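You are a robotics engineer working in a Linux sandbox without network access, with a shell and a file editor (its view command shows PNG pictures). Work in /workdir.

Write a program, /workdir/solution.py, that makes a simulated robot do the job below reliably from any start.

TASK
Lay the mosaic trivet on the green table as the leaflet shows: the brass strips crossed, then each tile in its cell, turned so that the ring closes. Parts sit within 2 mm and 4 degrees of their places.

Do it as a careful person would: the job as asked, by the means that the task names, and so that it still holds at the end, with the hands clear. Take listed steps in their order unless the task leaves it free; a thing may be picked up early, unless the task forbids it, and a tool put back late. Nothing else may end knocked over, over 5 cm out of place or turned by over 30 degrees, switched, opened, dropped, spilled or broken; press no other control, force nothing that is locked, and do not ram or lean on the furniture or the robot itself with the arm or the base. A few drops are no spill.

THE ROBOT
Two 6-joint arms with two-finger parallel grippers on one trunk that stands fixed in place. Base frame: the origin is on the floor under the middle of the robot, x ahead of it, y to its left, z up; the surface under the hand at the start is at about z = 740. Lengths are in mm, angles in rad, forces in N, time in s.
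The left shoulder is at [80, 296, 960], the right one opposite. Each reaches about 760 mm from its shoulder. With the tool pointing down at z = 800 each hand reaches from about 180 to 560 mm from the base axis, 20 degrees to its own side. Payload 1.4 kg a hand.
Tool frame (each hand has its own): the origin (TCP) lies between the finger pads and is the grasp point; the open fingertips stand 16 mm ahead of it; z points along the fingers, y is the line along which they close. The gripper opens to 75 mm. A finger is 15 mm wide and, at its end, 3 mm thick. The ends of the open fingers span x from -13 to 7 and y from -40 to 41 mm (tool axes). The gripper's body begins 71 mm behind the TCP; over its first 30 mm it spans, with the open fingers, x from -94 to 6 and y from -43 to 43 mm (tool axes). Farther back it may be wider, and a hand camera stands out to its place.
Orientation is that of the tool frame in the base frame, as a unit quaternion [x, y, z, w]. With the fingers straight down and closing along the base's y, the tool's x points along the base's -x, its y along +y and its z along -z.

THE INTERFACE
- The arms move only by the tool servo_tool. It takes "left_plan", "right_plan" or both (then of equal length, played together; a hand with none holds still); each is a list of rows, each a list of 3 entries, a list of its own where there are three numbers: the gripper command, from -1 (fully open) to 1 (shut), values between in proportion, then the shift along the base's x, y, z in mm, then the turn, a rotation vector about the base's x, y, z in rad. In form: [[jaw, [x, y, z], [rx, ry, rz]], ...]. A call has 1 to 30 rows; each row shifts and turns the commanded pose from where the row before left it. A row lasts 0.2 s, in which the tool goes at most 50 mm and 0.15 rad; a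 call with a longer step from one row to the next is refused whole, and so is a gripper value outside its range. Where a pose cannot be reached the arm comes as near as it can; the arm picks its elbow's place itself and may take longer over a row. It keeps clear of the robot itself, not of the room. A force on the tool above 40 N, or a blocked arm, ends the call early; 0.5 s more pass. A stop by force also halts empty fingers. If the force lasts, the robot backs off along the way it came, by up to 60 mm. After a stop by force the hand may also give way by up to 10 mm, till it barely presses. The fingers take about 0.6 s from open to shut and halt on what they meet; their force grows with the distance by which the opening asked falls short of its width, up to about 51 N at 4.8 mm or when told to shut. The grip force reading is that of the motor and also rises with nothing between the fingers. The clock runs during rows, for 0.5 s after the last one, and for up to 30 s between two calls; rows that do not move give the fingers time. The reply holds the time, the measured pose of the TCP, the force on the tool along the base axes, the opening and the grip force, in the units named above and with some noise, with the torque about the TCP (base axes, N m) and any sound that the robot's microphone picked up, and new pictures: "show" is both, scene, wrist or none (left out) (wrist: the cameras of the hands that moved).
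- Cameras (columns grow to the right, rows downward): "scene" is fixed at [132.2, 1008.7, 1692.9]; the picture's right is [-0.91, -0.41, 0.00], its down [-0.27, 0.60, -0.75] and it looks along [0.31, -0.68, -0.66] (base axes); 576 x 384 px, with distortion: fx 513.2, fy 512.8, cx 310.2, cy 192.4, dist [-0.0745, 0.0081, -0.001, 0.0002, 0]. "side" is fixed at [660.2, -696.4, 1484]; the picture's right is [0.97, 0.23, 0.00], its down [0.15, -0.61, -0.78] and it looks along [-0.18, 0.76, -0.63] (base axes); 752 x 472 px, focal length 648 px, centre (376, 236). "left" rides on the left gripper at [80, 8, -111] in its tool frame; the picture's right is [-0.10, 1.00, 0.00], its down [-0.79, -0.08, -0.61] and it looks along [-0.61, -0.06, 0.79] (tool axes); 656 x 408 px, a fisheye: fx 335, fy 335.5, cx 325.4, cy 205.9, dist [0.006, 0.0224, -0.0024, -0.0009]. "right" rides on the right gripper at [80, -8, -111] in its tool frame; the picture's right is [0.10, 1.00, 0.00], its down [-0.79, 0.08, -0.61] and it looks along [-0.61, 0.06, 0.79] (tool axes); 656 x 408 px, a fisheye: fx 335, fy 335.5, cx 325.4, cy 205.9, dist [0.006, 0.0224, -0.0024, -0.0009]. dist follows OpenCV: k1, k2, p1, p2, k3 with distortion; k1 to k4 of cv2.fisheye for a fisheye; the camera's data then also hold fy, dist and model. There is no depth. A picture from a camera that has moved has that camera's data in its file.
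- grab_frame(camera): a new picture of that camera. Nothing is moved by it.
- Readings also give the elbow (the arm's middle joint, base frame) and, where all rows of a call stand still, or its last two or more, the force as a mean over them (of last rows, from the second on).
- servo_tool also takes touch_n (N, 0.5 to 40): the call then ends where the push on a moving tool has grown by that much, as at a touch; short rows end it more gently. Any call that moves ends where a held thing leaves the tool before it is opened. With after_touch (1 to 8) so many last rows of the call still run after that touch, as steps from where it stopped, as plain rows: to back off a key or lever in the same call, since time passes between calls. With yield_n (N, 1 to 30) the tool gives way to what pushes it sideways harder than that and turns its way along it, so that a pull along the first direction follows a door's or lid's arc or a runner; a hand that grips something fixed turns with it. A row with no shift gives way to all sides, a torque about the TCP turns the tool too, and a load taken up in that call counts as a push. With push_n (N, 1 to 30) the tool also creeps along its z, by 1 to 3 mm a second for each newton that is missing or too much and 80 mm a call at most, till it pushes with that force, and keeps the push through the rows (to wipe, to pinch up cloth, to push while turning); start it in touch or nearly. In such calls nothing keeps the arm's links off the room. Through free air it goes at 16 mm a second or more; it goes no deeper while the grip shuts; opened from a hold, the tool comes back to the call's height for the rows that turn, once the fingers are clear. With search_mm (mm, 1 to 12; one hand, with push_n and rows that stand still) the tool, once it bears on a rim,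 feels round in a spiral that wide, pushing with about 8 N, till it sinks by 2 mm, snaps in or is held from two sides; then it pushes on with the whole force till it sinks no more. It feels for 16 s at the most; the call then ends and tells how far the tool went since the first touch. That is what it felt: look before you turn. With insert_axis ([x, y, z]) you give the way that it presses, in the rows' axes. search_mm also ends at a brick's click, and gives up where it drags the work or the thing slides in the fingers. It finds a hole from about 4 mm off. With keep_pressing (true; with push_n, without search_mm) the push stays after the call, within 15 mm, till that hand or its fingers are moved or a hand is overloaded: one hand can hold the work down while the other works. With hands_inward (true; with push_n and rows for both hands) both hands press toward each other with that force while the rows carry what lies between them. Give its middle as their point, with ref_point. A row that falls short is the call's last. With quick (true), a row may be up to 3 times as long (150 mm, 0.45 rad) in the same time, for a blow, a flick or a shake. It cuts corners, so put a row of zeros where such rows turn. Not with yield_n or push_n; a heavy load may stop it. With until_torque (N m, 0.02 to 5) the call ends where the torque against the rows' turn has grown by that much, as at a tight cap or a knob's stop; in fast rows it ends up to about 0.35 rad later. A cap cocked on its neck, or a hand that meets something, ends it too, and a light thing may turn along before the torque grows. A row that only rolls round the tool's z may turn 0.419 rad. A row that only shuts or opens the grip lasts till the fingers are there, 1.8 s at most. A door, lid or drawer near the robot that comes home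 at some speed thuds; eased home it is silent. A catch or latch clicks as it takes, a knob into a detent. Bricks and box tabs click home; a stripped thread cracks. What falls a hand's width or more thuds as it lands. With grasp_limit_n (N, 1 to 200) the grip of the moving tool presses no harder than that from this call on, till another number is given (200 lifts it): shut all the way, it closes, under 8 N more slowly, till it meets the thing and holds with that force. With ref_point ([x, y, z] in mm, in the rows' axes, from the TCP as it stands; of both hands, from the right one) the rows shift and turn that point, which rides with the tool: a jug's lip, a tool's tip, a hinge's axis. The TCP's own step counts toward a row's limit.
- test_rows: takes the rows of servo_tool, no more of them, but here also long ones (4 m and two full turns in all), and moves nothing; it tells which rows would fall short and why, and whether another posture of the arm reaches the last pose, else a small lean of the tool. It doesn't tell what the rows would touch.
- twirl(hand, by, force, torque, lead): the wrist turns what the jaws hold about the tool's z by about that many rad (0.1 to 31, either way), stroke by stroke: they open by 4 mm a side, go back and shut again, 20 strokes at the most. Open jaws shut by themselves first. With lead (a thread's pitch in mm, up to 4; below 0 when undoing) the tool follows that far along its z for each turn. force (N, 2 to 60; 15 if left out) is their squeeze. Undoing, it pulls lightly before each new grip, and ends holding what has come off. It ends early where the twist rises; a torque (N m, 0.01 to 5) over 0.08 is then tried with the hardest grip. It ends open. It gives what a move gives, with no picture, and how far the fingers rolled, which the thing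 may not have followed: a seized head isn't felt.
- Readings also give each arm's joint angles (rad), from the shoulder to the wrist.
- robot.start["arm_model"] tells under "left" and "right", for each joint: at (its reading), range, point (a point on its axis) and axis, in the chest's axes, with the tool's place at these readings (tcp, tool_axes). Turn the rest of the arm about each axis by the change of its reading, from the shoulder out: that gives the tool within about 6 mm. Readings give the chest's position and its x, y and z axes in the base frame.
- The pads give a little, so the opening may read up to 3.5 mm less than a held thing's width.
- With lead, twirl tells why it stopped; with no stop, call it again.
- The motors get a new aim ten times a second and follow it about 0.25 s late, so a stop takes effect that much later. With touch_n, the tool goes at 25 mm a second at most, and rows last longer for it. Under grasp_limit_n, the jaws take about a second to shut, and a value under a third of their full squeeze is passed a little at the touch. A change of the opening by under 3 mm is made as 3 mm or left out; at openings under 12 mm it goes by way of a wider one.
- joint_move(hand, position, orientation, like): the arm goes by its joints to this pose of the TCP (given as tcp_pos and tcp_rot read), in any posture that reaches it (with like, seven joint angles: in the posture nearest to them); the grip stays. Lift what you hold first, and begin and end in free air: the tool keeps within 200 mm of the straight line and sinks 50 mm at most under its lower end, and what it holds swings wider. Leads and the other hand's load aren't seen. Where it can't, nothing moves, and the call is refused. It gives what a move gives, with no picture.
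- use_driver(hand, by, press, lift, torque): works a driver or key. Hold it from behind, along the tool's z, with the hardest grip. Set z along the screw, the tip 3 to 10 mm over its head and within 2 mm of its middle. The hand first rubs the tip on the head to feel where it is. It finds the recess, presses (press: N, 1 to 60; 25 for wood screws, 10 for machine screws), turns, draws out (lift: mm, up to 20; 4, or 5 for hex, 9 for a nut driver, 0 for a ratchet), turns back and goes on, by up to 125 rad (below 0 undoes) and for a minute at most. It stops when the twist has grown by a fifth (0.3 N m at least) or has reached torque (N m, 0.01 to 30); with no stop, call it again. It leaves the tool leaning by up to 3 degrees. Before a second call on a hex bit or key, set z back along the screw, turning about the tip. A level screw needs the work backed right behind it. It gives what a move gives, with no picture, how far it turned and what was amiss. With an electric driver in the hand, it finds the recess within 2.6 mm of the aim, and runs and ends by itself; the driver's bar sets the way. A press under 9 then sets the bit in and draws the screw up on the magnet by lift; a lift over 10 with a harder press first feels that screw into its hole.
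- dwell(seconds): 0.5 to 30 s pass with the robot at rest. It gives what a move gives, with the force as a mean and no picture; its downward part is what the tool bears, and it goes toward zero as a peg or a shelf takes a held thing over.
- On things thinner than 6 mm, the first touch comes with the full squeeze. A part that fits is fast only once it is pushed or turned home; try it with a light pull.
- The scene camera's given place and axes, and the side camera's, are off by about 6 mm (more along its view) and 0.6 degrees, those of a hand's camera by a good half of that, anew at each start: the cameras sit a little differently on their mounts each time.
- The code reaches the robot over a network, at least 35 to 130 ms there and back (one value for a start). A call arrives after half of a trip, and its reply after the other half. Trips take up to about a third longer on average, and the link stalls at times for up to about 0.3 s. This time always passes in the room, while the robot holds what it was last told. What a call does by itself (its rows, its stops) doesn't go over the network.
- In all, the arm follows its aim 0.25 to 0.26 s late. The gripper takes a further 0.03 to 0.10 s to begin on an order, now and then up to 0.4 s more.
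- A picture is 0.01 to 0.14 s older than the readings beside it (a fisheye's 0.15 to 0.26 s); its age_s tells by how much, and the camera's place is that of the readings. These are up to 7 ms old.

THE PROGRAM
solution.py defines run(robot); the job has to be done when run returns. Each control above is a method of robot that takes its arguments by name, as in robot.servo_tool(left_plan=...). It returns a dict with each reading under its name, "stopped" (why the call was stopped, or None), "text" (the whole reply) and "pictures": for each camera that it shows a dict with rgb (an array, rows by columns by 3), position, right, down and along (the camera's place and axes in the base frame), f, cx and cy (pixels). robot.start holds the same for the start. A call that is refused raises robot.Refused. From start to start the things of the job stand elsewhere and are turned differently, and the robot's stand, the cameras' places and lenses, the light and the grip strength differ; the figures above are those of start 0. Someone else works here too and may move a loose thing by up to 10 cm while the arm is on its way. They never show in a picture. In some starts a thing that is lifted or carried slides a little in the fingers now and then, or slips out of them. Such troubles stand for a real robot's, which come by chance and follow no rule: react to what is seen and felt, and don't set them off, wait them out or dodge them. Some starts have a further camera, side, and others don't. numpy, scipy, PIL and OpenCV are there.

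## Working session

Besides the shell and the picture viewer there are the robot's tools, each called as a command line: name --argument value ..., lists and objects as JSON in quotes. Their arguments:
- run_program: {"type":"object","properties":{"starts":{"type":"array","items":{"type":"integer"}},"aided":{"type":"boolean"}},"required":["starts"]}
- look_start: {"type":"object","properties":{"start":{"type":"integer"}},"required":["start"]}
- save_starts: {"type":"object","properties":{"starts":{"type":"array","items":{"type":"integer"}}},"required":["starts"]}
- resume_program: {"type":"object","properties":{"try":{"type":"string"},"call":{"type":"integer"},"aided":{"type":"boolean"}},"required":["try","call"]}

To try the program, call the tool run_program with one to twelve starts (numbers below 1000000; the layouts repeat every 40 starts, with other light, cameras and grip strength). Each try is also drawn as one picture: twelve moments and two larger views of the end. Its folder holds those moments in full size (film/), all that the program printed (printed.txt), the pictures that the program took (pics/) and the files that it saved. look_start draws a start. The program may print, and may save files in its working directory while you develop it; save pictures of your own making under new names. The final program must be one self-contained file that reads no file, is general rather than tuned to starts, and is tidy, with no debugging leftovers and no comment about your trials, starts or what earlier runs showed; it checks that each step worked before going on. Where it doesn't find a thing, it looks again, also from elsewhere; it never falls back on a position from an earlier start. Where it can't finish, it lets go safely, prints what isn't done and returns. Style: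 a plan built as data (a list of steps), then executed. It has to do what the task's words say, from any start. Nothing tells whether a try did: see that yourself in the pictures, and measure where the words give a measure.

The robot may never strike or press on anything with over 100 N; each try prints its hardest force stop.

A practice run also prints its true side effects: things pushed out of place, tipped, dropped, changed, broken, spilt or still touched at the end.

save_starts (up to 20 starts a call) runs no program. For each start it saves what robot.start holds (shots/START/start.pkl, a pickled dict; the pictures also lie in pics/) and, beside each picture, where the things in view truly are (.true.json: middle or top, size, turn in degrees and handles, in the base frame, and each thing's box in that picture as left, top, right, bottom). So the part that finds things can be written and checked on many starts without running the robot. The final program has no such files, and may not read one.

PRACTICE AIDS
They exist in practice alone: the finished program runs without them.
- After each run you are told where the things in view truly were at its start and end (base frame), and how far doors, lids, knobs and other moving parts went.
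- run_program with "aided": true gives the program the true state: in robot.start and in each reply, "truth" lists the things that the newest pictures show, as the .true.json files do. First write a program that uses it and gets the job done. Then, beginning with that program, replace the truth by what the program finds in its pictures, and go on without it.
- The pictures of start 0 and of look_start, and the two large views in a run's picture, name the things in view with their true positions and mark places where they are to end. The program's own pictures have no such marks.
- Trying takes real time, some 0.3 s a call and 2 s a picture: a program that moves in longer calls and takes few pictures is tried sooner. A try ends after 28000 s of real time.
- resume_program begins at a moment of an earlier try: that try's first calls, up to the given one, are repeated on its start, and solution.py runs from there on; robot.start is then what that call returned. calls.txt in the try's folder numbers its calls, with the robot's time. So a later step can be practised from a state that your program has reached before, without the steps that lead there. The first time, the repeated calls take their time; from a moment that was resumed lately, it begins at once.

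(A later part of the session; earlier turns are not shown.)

View /workdir/view/a.png

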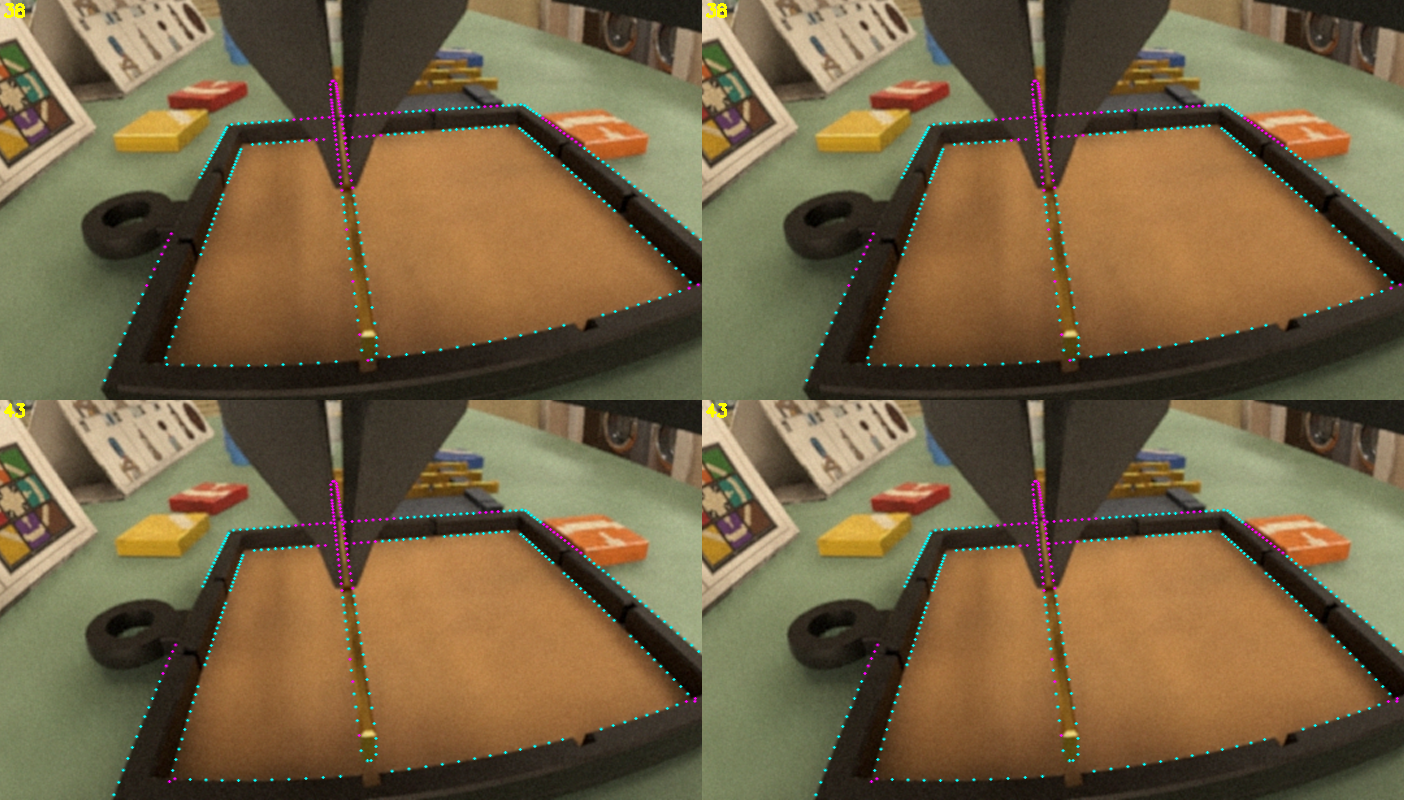

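```bash
cd /workdir && ls -la . src dev && wc -l src/*.py && cat src/p1_model.py src/p2_vision.py
```

```text
.:
total 124
drwxr-xr-x 10 agent agent  4096 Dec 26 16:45 .
drwxr-xr-x 22 root  root   4096 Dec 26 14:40 ..
drwxr-xr-x  2 agent agent  4096 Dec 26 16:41 __pycache__
-rwxr-xr-x  1 agent agent   199 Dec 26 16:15 build.sh
drwxr-xr-x  2 agent agent  4096 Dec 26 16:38 dev
drwxr-xr-x  2 agent agent  4096 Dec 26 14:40 pics
drwxr-xr-x 22 agent agent  4096 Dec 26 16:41 runs
drwxr-xr-x 32 agent agent  4096 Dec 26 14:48 shots
-rw-r--r--  1 agent agent 74291 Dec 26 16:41 solution.py
drwxr-xr-x  2 agent agent  4096 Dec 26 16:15 src
drwxr-xr-x  3 agent agent  4096 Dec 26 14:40 start0
-rwxr-xr-x  1 agent agent   263 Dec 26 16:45 tr.sh
drwxr-xr-x  2 agent agent  4096 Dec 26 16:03 view

dev:
total 280
drwxr-xr-x  2 agent agent  4096 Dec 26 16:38 .
drwxr-xr-x 10 agent agent  4096 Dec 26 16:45 ..
-rw-r--r--  1 agent agent  3043 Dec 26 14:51 base.py
-rw-r--r--  1 agent agent 61578 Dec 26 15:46 cal.pkl
-rw-r--r--  1 agent agent 50823 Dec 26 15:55 cal2.pkl
-rw-r--r--  1 agent agent  1788 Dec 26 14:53 cam.py
-rw-r--r--  1 agent agent  1532 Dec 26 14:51 ex1.py
-rw-r--r--  1 agent agent  1507 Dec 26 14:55 ex2.py
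-rw-r--r--  1 agent agent   634 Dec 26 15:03 ex3.py
-rw-r--r--  1 agent agent   844 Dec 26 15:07 ex4.py
-rw-r--r--  1 agent agent  1827 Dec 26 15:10 ex5.py
-rw-r--r--  1 agent agent   867 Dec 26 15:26 ex6.py
-rw-r--r--  1 agent agent  1179 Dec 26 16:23 ex7.py
-rw-r--r--  1 agent agent  1319 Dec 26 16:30 ex8.py
-rw-r--r--  1 agent agent  3586 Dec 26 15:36 fing.pkl
-rw-r--r--  1 agent agent  1651 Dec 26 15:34 fing.py
-rw-r--r--  1 agent agent  3460 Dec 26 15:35 fing2.py
-rw-r--r--  1 agent agent  4376 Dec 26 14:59 fit0.py
-rw-r--r--  1 agent agent 10067 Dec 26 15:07 fit1.pkl
-rw-r--r--  1 agent agent  2187 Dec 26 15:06 fit1.py
-rw-r--r--  1 agent agent  1181 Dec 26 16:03 gaps.py
-rw-r--r--  1 agent agent  2286 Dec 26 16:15 hook.py
-rw-r--r--  1 agent agent   730 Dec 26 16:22 lagdata.py
-rw-r--r--  1 agent agent   765 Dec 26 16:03 lay.py
-rw-r--r--  1 agent agent  1135 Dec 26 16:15 lib.py
-rw-r--r--  1 agent agent  1735 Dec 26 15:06 mont.py
-rw-r--r--  1 agent agent  1233 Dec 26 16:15 pics.py
-rw-r--r--  1 agent agent  3072 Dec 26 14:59 poses005.pkl
-rw-r--r--  1 agent agent  1823 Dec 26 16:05 relief.py
-rw-r--r--  1 agent agent   376 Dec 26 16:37 replay.py
-rw-r--r--  1 agent agent  1942 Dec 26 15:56 sv.py
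-rw-r--r--  1 agent agent  1487 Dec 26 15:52 t.py
-rw-r--r--  1 agent agent  1095 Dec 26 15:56 t2.py
-rw-r--r--  1 agent agent  1298 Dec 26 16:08 t3.py
-rw-r--r--  1 agent agent  1075 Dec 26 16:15 t4.py
-rw-r--r--  1 agent agent   543 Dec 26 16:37 t5.py
-rw-r--r--  1 agent agent   396 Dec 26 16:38 t6.py
-rw-r--r--  1 agent agent   235 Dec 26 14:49 truth.py
-rw-r--r--  1 agent agent   274 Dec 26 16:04 v1.py
-rw-r--r--  1 agent agent   314 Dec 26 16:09 v2.py

src:
total 96
drwxr-xr-x  2 agent agent  4096 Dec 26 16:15 .
drwxr-xr-x 10 agent agent  4096 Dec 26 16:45 ..
-rw-r--r--  1 agent agent 11632 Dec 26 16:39 p1_model.py
-rw-r--r--  1 agent agent  9956 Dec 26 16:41 p2_vision.py
-rw-r--r--  1 agent agent  5169 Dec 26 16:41 p3_arm.py
-rw-r--r--  1 agent agent 20636 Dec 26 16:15 p4_world.py
-rw-r--r--  1 agent agent  8493 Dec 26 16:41 p5_planner.py
-rw-r--r--  1 agent agent  4263 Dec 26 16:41 p6_motion.py
-rw-r--r--  1 agent agent 11856 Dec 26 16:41 p7_job.py
  298 src/p1_model.py
  189 src/p2_vision.py
  111 src/p3_arm.py
  363 src/p4_world.py
  160 src/p5_planner.py
   92 src/p6_motion.py
  235 src/p7_job.py
 1448 total
"""Lay the mosaic trivet: cross the brass strips in the frame, then set the nine tiles.

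The hand cameras do all the seeing. Models of the frame, the parts and the fingers are
fitted to the edges in their pictures, and the frame doubles as the target on which the
arms are calibrated. Lengths are in mm and angles in rad unless a name says otherwise.
"""
from collections import namedtuple
from itertools import product

import cv2
import numpy as np
from scipy import ndimage
from scipy.linalg import block_diag
from scipy.spatial.transform import Rotation

# ---------------------------------------------------------------------------- the job

# Places are given in the frame's axes: origin in the middle of the cork, x to the handle.
PITCH = 54.0
CORK_HEIGHT = 12.0
WALL_HEIGHT = 10.0
WALL_INNER, WALL_OUTER = 80.0, 89.0
HANDLE_MIDDLE, HANDLE_RADIUS = 118.0, 20.0
TILE_HALF = np.array([25.0, 25.0, 6.5])
STRIP_HALF = np.array([83.5, 1.5, 5.0])
STONE = 49.0 / 13

# The white stones of each pattern; the top row lies toward the tile's x, the left toward its y.
PATTERNS = {
    "centre": ("....#####....", ".#..#####..#.", "..#.#####.#..", "...#######...",
               "#############", "#############", "#############", "#############",
               "#############", "...#######...", "..#.#####.#..", ".#..#####..#.",
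               "....#####...."),
    "edge": (".............", ".............", ".............", "..#########..",
             "#############", "#############", "##.........##", ".............",
             "......#......", "......#......", "......#......", ".....###.....",
             ".....###....."),
    "corner": (".............", ".............", ".............", ".............",
               ".............", "##...........", "###..........", "####.........",
               ".####........", "..####.......", "...####......", "....####.....",
               ".....###....."),
}
CELLS = {"centre": (0, 0), "edge": (1, 0), "corner": (1, -1)}

# Each tile's pattern, the quarter turns that take it to its cell, and its colour.
TILES = {
    "black": ("centre", 0, (48, 48, 52)),
    "orange": ("edge", 0, (215, 115, 45)),
    "red": ("edge", 1, (185, 55, 50)),
    "purple": ("edge", 2, (110, 65, 145)),
    "teal": ("edge", 3, (50, 150, 150)),
    "green": ("corner", 0, (75, 150, 65)),
    "blue": ("corner", 1, (70, 100, 175)),
    "yellow": ("corner", 2, (215, 180, 55)),
    "brown": ("corner", 3, (112, 72, 52)),
}
TABLE_COLOUR = np.array([140.0, 165.0, 135.0])

# ---------------------------------------------------------------------------- poses

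AHEAD, LEFT, UP = np.eye(3)


def turn(vector):
    return cv2.Rodrigues(np.asarray(vector, float))[0]


def turn_vector(matrix):
    return Rotation.from_matrix(matrix).as_rotvec()


def pose(place=(0, 0, 0), axes=np.eye(3)):
    result = np.eye(4)
    result[:3, :3], result[:3, 3] = axes, place
    return result


def spin(angle, axis=UP):
    return pose(axes=turn(np.multiply(axis, angle)))


def inverse(frame):
    return pose(-frame[:3, :3].T @ frame[:3, 3], frame[:3, :3].T)


def apply(frame, points):
    return np.asarray(points, float) @ frame[:3, :3].T + frame[:3, 3]


def stepped(frame, step):
    """The pose after a shift and a turn in its own axes."""
    return frame @ pose(step[:3], turn(step[3:]))


def step_between(first, second):
    relative = inverse(first) @ second
    return np.r_[relative[:3, 3], turn_vector(relative[:3, :3])]


def world_step(first, second):
    """The shift and the turn, in the base's axes, from one pose to another."""
    return np.r_[second[:3, 3] - first[:3, 3], turn_vector(second[:3, :3] @ first[:3, :3].T)]


def heading(frame):
    return np.arctan2(frame[1, 0], frame[0, 0])


def unit(vectors):
    return vectors / np.maximum(np.linalg.norm(vectors, axis=-1, keepdims=True), 1e-9)


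def squared_up(axes):
    left, _, right = np.linalg.svd(np.asarray(axes, float))
    return left @ right


def spread(shift, tilt, yaw, height=None):
    """Covariance of a pose in its own axes, from standard deviations in mm and degrees."""
    turns = np.radians([tilt, tilt, yaw])
    return np.diag(np.r_[shift, shift, shift if height is None else height, turns] ** 2)


def in_axes(covariance, axes):
    """A pose's covariance, rewritten for other axes (the columns of the given matrix)."""
    both = np.kron(np.eye(2), axes)
    return both.T @ covariance @ both


# ---------------------------------------------------------------------------- outlines

# Points on edges, each with the edge's direction, a direction to the side that the named
# look belongs to, and a weight.
Edges = namedtuple("Edges", "points along inward looks weights")


def edge_line(start, end, inward, look, count, weight=1.0):
    start, end = np.asarray(start, float), np.asarray(end, float)
    share = (np.arange(count)[:, None] + 0.5) / count
    return Edges(start + (end - start) * share, np.tile(unit(end - start), (count, 1)),
                 np.tile(inward, (count, 1)), np.full(count, look), np.full(count, weight))


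def joined(edge_sets):
    return Edges(*(np.concatenate(field) for field in zip(*edge_sets)))


def chosen(edges, keep):
    return Edges(*(field[keep] for field in edges))


def carried(edges, frame):
    axes = frame[:3, :3].T
    return edges._replace(points=apply(frame, edges.points), along=edges.along @ axes,
                          inward=edges.inward @ axes)


def box_outline(half, eye, look, counts, chamfer, weights=(1, 1, 1)):
    """The silhouette, seen from eye, of a box whose top edges are chamfered."""
    lines = []
    axes = np.eye(3)
    for axis, first, second in product(range(3), (-1, 1), (-1, 1)):
        faces = [axes[(axis + 1) % 3] * first, axes[(axis + 2) % 3] * second]
        middle = (faces[0] + faces[1]) * half
        facing = [face @ (eye - middle) for face in faces]
        if (facing[0] > 0) == (facing[1] > 0):
            continue
        seen, hidden = faces if facing[0] > 0 else faces[::-1]
        if middle[2] > 0:
            middle = middle - chamfer * (seen if sum(facing) > 0 else hidden)
        reach = axes[axis] * (half[axis] - 0.7)
        lines.append(edge_line(middle - reach, middle + reach, -hidden, look, counts[axis],
                               weights[axis]))
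    return joined(lines)


def stones(pattern):
    return np.array([[stone == "#" for stone in row] for row in PATTERNS[pattern]])


def pattern_edges(pattern):
    """The borders between white and coloured stones."""
    white = stones(pattern)
    lines = []
    for (row, column), (down, right) in product(np.argwhere(white), ((0, 1), (1, 0), (0, -1), (-1, 0))):
        if 0 <= row + down < 13 and 0 <= column + right < 13 and not white[row + down, column + right]:
            middle = np.array([(6 - row - down / 2) * STONE, (6 - column - right / 2) * STONE, TILE_HALF[2]])
            reach = np.array([right, -down, 0]) * STONE / 2
            lines.append(edge_line(middle - reach, middle + reach, (down, right, 0), "white", 1))
    return joined(lines)


PATTERN_EDGES = {pattern: pattern_edges(pattern) for pattern in PATTERNS}


def hidden_by(boxes, eye, points):
    """Which points lie behind any of the boxes (pose, half size), as seen from eye."""
    hidden = np.zeros(len(points), bool)
    for frame, half in boxes:
        local = inverse(frame)
        start = apply(local, eye)
        way = apply(local, points) - start + 1e-9
        low, high = (-half - start) / way, (half - start) / way
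        enter, leave = np.minimum(low, high).max(1), np.maximum(low, high).min(1)
        hidden |= (enter < leave) & (leave > 0) & (enter < 1 - 1.0 / np.linalg.norm(way, axis=1))
    return hidden


class Tile:
    half = TILE_HALF

    def __init__(self, colour):
        self.name = f"{colour} tile"
        self.colour = colour
        self.pattern, quarters, _ = TILES[colour]
        cell = np.multiply(CELLS[self.pattern], PITCH)
        self.home = spin(quarters * np.pi / 2) @ pose((*cell, TILE_HALF[2]))
        self.pose = None
        self.seat = None

    def edges(self, eye):
        look = "dark" if self.colour == "black" else self.colour
        outline = box_outline(self.half, eye, look, (12, 12, 3), 0.6)
        return joined([outline, PATTERN_EDGES[self.pattern]]) if eye[2] > self.half[2] else outline


class Strip:
    """A brass strip. Its x runs along it and its z points to the notched side."""
    half = STRIP_HALF
    name = "brass strip"

    def __init__(self, where):
        self.pose = where
        self.seat = None
        self.notch_evidence = 0.0

    def edges(self, eye):
        return box_outline(self.half, eye, "brass", (36, 2, 3), 0.8, (1, 3, 2))


class Frame:
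    """The trivet's frame, with whatever has been seated in it."""
    wall_half = np.array([(WALL_OUTER - WALL_INNER) / 2, WALL_OUTER, WALL_HEIGHT / 2])
    walls = [spin(quarter * np.pi / 2) @ pose(((WALL_OUTER + WALL_INNER) / 2, 0, WALL_HEIGHT / 2))
             for quarter in range(4)]

    def __init__(self):
        self.pose = None
        self.parts = []

    def boxes(self):
        return ([(wall, self.wall_half) for wall in self.walls]
                + [(part.seat, part.half) for part in self.parts])

    def edges(self, eye):
        found = []
        for wall in self.walls:
            edges = box_outline(self.wall_half, apply(inverse(wall), eye), "dark", (0, 44, 0), 0.9)
            outer, sideways = edges.points[:, 0] > 0, np.abs(edges.points[:, 1])
            at_handle = (wall is self.walls[0]) & (sideways < HANDLE_RADIUS)
            keep = np.where(outer, (edges.points[:, 2] > 0) & ~at_handle,
                            (sideways < WALL_INNER - 3) & (np.abs(sideways - PITCH / 2) > 4))
            found.append(carried(chosen(edges, keep), wall))
        found += [carried(PATTERN_EDGES[part.pattern], part.seat)
                  for part in self.parts if isinstance(part, Tile)]
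        edges = joined(found)
        cores = [(wall, self.wall_half - 0.95) for wall in self.walls]
        return chosen(edges, ~hidden_by(cores + self.boxes()[4:], eye, edges.points))


class Fingers:
    """The two fingers in the tool's axes. Corners are given for a finger whose pad is at y = 0."""
    tip_inner, tip_outer, tip_far = (6.3, 0, 16), (6.3, 2.6, 16), (-5.3, 0, 16)
    waist, shoulder, heel = (6.3, 7.45, -11.3), (6.4, 23.7, -50.6), (-54.8, 1.8, -39.5)

    def __init__(self, width):
        self.width = width

    def mirrored(self, points):
        one = np.asarray(points, float) + (0, self.width / 2, 0)
        return one, one * (1, -1, 1)

    def edges(self, eye):
        one = joined([edge_line((6.3, 0.9, 15.8), (6.3, 1.9, 15.8), -UP, "dark", 1, 3.0),
                      edge_line(self.tip_outer, self.waist, (0, -1, 0), "dark", 12),
                      chosen(edge_line(self.waist, self.shoulder, (0, -1, 0), "dark", 16), slice(1, 13)),
                      chosen(edge_line(self.tip_far, self.heel, (0, 1, 0), "dark", 24), slice(1, 20))])
        one = carried(one, pose((0, self.width / 2, 0)))
        return joined([one, carried(one, np.diag([1.0, -1.0, 1.0, 1.0]))])

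    def hulls(self):
        """Convex pieces that together cover the fingers and the gripper's body."""
        tip = [self.tip_inner, self.tip_outer, self.tip_far, self.waist, (6.3, 0, -11), (-30, 0, -11)]
        root = [self.waist, (6.3, 0, -11), (-30, 0, -11), self.shoulder, (7, 26, -62), (7, 0, -62),
                (-75, 0, -62)]
        body = list(product((-94, 8), np.linspace(-60, 60, 9), (-100, -59)))
        return [*self.mirrored(tip), *self.mirrored(root), np.array(body)]


# ---------------------------------------------------------------------------- pictures

def sample(image, pixels):
    """Bilinear values of an image at an array of pixel positions."""
    flat = pixels.reshape(-1, pixels.shape[-2], 2).astype(np.float32)
    values = cv2.remap(image, flat, None, cv2.INTER_LINEAR, borderMode=cv2.BORDER_CONSTANT)
    return values.reshape(pixels.shape[:-1] + image.shape[2:])


def chroma(colours):
    logs = np.log(np.asarray(colours, np.float32) + 15)
    return logs - logs.mean(-1, keepdims=True)


class View:
    """A picture from a hand's fisheye camera, with the camera's pose and its colours evened out."""

    def __init__(self, picture, eye):
        self.eye = eye
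        self.focal = np.array([picture["f"], picture["fy"]])
        self.centre = np.array([picture["cx"], picture["cy"]])
        self.lens = np.r_[np.asarray(picture["dist"], float)[::-1], 1.0]
        rgb = np.asarray(picture["rgb"], np.float32)
        self.rgb = rgb * (TABLE_COLOUR / self.table_colour(rgb)).astype(np.float32)
        self.clear = np.zeros(rgb.shape[:2], np.float32)
        self.clear[2:-2, 2:-2] = 1
        self.cache = {}

    @staticmethod
    def table_colour(rgb):
        pixels = rgb[::4, ::4].reshape(-1, 3)
        red, green, blue = pixels.T
        table = ((green > 1.03 * red) & (green < 1.35 * red) & (green > 1.05 * blue)
                 & (green < 1.5 * blue) & (green > 75) & (green < 235))
        return np.median(pixels[table], 0) if table.sum() > 150 else TABLE_COLOUR

    def pixels(self, local):
        """Where points given in the camera's axes appear."""
        radius = np.hypot(local[..., 0], local[..., 1]) + 1e-9
        angle = np.minimum(np.arctan2(radius, local[..., 2]), 1.5)
        scale = angle * np.polyval(self.lens, angle * angle) / radius
        return local[..., :2] * scale[..., None] * self.focal + self.centre

    def project(self, points):
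        return self.pixels(apply(inverse(self.eye), points))

    def mask_hand(self, mount, width):
        covered = np.zeros(self.clear.shape, np.uint8)
        for hull in Fingers(width).hulls():
            between = (hull[:, None] + hull[None]).reshape(-1, 3) / 2
            corners = np.round(self.pixels(apply(inverse(mount), between))).astype(np.int32)
            cv2.fillConvexPoly(covered, cv2.convexHull(corners), 1)
        self.clear[cv2.dilate(covered, np.ones((7, 7), np.uint8)) > 0] = 0

    def look(self, name, blur=0.0):
        """An image that is higher where the picture has the named look, in units of a clear step."""
        if (name, blur) not in self.cache:
            self.cache[name, blur] = (cv2.GaussianBlur(self.look(name), (0, 0), blur) if blur
                                      else self.sharp_look(name).astype(np.float32))
        return self.cache[name, blur]

    def sharp_look(self, name):
        if name == "dark":
            return -np.log(self.rgb.max(2) + 25) / 0.35
        if name == "white":
            return np.log(self.rgb.min(2) + 25) / 0.35
        if name == "brass":
            red, green, blue = np.moveaxis(chroma(self.rgb), 2, 0)
            return (np.minimum(red, green) - blue) / 0.25
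        return -np.linalg.norm(chroma(self.rgb) - chroma(TILES[name][2]), axis=2) / 0.2

    def steps(self, looks, pixels, normals, blur):
        """How much more the inner side of each edge point has its look than the outer, from -1 to 1."""
        reach = normals * (0.7 + blur)
        result = np.zeros(pixels.shape[:-1])
        for name in np.unique(looks):
            mine = looks == name
            image, at = self.look(name, blur), pixels[..., mine, :]
            result[..., mine] = sample(image, at + reach[mine]) - sample(image, at - reach[mine])
        return np.tanh(result) * (sample(self.clear, pixels + reach) * sample(self.clear, pixels - reach) > 0.99)


# ---------------------------------------------------------------------------- fitting

# A fitted pose, what the picture tells about it (an inverse covariance), the share of the
# visible outline that was met by edges, and the share of the outline that was visible.
Fit = namedtuple("Fit", "pose information support visible")
Outline = namedtuple("Outline", "edges pixels normals slopes")


def outline(view, body, where, boxes):
    """The body's edges as they would appear, with each point's motion across its edge."""
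    local = inverse(view.eye) @ where
    edges = body.edges(inverse(local)[:3, 3])
    edges = chosen(edges, ~hidden_by(boxes, view.eye[:3, 3], apply(where, edges.points)))
    pixels = view.pixels(apply(local, edges.points))
    motion = np.stack([view.pixels(apply(local, edges.points + 0.1 * axis)) - pixels
                       for axis in np.eye(3)], 2) / 0.1
    normals = unit(np.einsum("nij,nj->ni", motion, edges.along))[:, ::-1] * (1, -1)
    across = np.einsum("ni,nij->nj", normals, motion)
    side = np.where((across * edges.inward).sum(1) < 0, -1.0, 1.0)[:, None]
    across *= side
    return Outline(edges, pixels, normals * side, np.c_[across, np.cross(edges.points, across)])


def search(view, body, where, covariance, boxes, random):
    """The pose near the given one whose outline best parts the looks, found from coarse to fine."""
    edges, pixels, normals, slopes = outline(view, body, where, boxes)
    size = np.array(view.clear.shape[::-1])
    near = np.flatnonzero((np.abs(pixels - size / 2) < size / 2 + 30).all(1))
    if len(near) < 6:
        return where
    near = near[::1 + len(near) // 160]
    edges, normals, slopes = chosen(edges, near), normals[near], slopes[near]
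    metric = slopes.T @ slopes / len(near)
    wander = np.sqrt(np.trace(metric @ covariance))
    blurs = [blur for blur in (4.0, 2.0, 1.0) if blur < wander / 2] or [1.0]
    prior = np.linalg.inv(covariance)
    local = inverse(view.eye) @ where
    steps = random.normal(size=(int(np.clip(80 * wander, 200, 1200)), 6)) @ np.linalg.cholesky(covariance).T
    steps[0] = 0
    for blur, stride in product(blurs, (1.0, 0.5)):
        turns = local[:3, :3] @ Rotation.from_rotvec(steps[:, 3:]).as_matrix()
        points = edges.points @ turns.transpose(0, 2, 1) + apply(local, steps[:, :3])[:, None]
        score = view.steps(edges.looks, view.pixels(points), normals, blur) @ edges.weights
        score = score / edges.weights.sum() - 0.004 * np.einsum("ki,ij,kj->k", steps, prior, steps)
        best = steps[np.argsort(-score)[:10]]
        scatter = np.linalg.cholesky(np.linalg.inv(4 * prior + metric / (0.6 * blur * stride) ** 2))
        steps = np.vstack([best, np.repeat(best, 20, 0) + random.normal(size=(200, 6)) @ scatter.T])
    return stepped(where, best[0])


def nearest_edges(view, shape, reach):
    """For each outline point: how far inward the picture's edge lies, and whether there is one."""
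    offsets = np.arange(-reach - 2.5, reach + 2.6, 0.5)
    line = shape.pixels[:, None] + offsets[:, None] * shape.normals[:, None]
    along = shape.normals[:, None, ::-1] * (1, -1)
    profile = np.mean([sample(view.rgb, line + side * along) for side in (-1, 0, 1)], 0)
    slope = ndimage.gaussian_filter1d(profile, 1.3, axis=1, order=1)
    strength = np.sqrt(slope ** 2 @ (0.3, 0.5, 0.2))[:, 4:-4]
    offsets, line = offsets[5:-5], line[:, 5:-5]
    before, peak, after = strength[:, :-2], strength[:, 1:-1], strength[:, 2:]
    agrees = view.steps(shape.edges.looks, line.swapaxes(0, 1), shape.normals, 0.5).T
    merit = ((peak >= before) & (peak > after) & (peak > 1.5) & (agrees > 0.05)) * (
        np.sqrt(peak) * (0.3 + agrees) * np.exp(-0.5 * (offsets / reach) ** 2))
    at = np.arange(len(merit)), merit.argmax(1)
    bend = np.minimum(before[at] - 2 * peak[at] + after[at], -1e-6)
    return offsets[at[1]] + np.clip(0.25 * (before[at] - after[at]) / bend, -0.5, 0.5), merit[at] > 0


def refined(view, body, where, expected, covariance, boxes):
    """The fit that the nearest edges lead to from the given pose."""
    prior = np.linalg.inv(covariance)
    for reach in (3.0, 2.0, 1.5, 1.5):
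        shape = outline(view, body, where, boxes)
        visible = (sample(view.clear, shape.pixels[None])[0] > 0.99) if len(shape.pixels) else np.zeros(0)
        if visible.sum() < 6:
            return Fit(expected, np.zeros((6, 6)), 0.0, 0.0)
        offsets, found = nearest_edges(view, shape, reach)
        # Blur widens whatever is bright, so each look gets an unknown common offset.
        widening = shape.edges.looks[:, None] == np.unique(shape.edges.looks)
        slopes = np.c_[shape.slopes, widening]
        weights = shape.edges.weights * found / 0.3 ** 2 / max(1.0, found.sum() / 40)
        stiffness = np.eye(slopes.shape[1]) / 0.3 ** 2
        stiffness[:6, :6] = prior
        pull = np.r_[prior @ step_between(where, expected), np.zeros(widening.shape[1])]
        errors = offsets
        for _ in range(4):
            weighted = slopes.T * weights / (1 + (errors / (0.35 * reach)) ** 2)
            normal = weighted @ slopes + stiffness
            step = np.linalg.solve(normal, weighted @ offsets + pull)
            errors = offsets - slopes @ step
        where = stepped(where, step[:6])
    information = np.linalg.inv(np.linalg.inv(normal)[:6, :6]) - prior
    whole = len(body.edges(apply(inverse(where), view.eye[:3, 3])).points)
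    return Fit(where, information, (found & (np.abs(errors) < 0.8))[visible].mean(), visible.sum() / whole)


def fit(view, body, expected, covariance, boxes=()):
    """Fit a body's pose to a picture, given where it is expected and how surely."""
    best = Fit(expected, np.zeros((6, 6)), 0.0, 0.0)
    for seed in range(3):
        where = search(view, body, expected, covariance, boxes, np.random.default_rng(seed))
        seen = refined(view, body, where, expected, covariance, boxes)
        best = max(best, seen, key=lambda other: other.support * other.visible ** 0.3)
        if not 0.35 < best.support < 0.93:
            break
    return best
```

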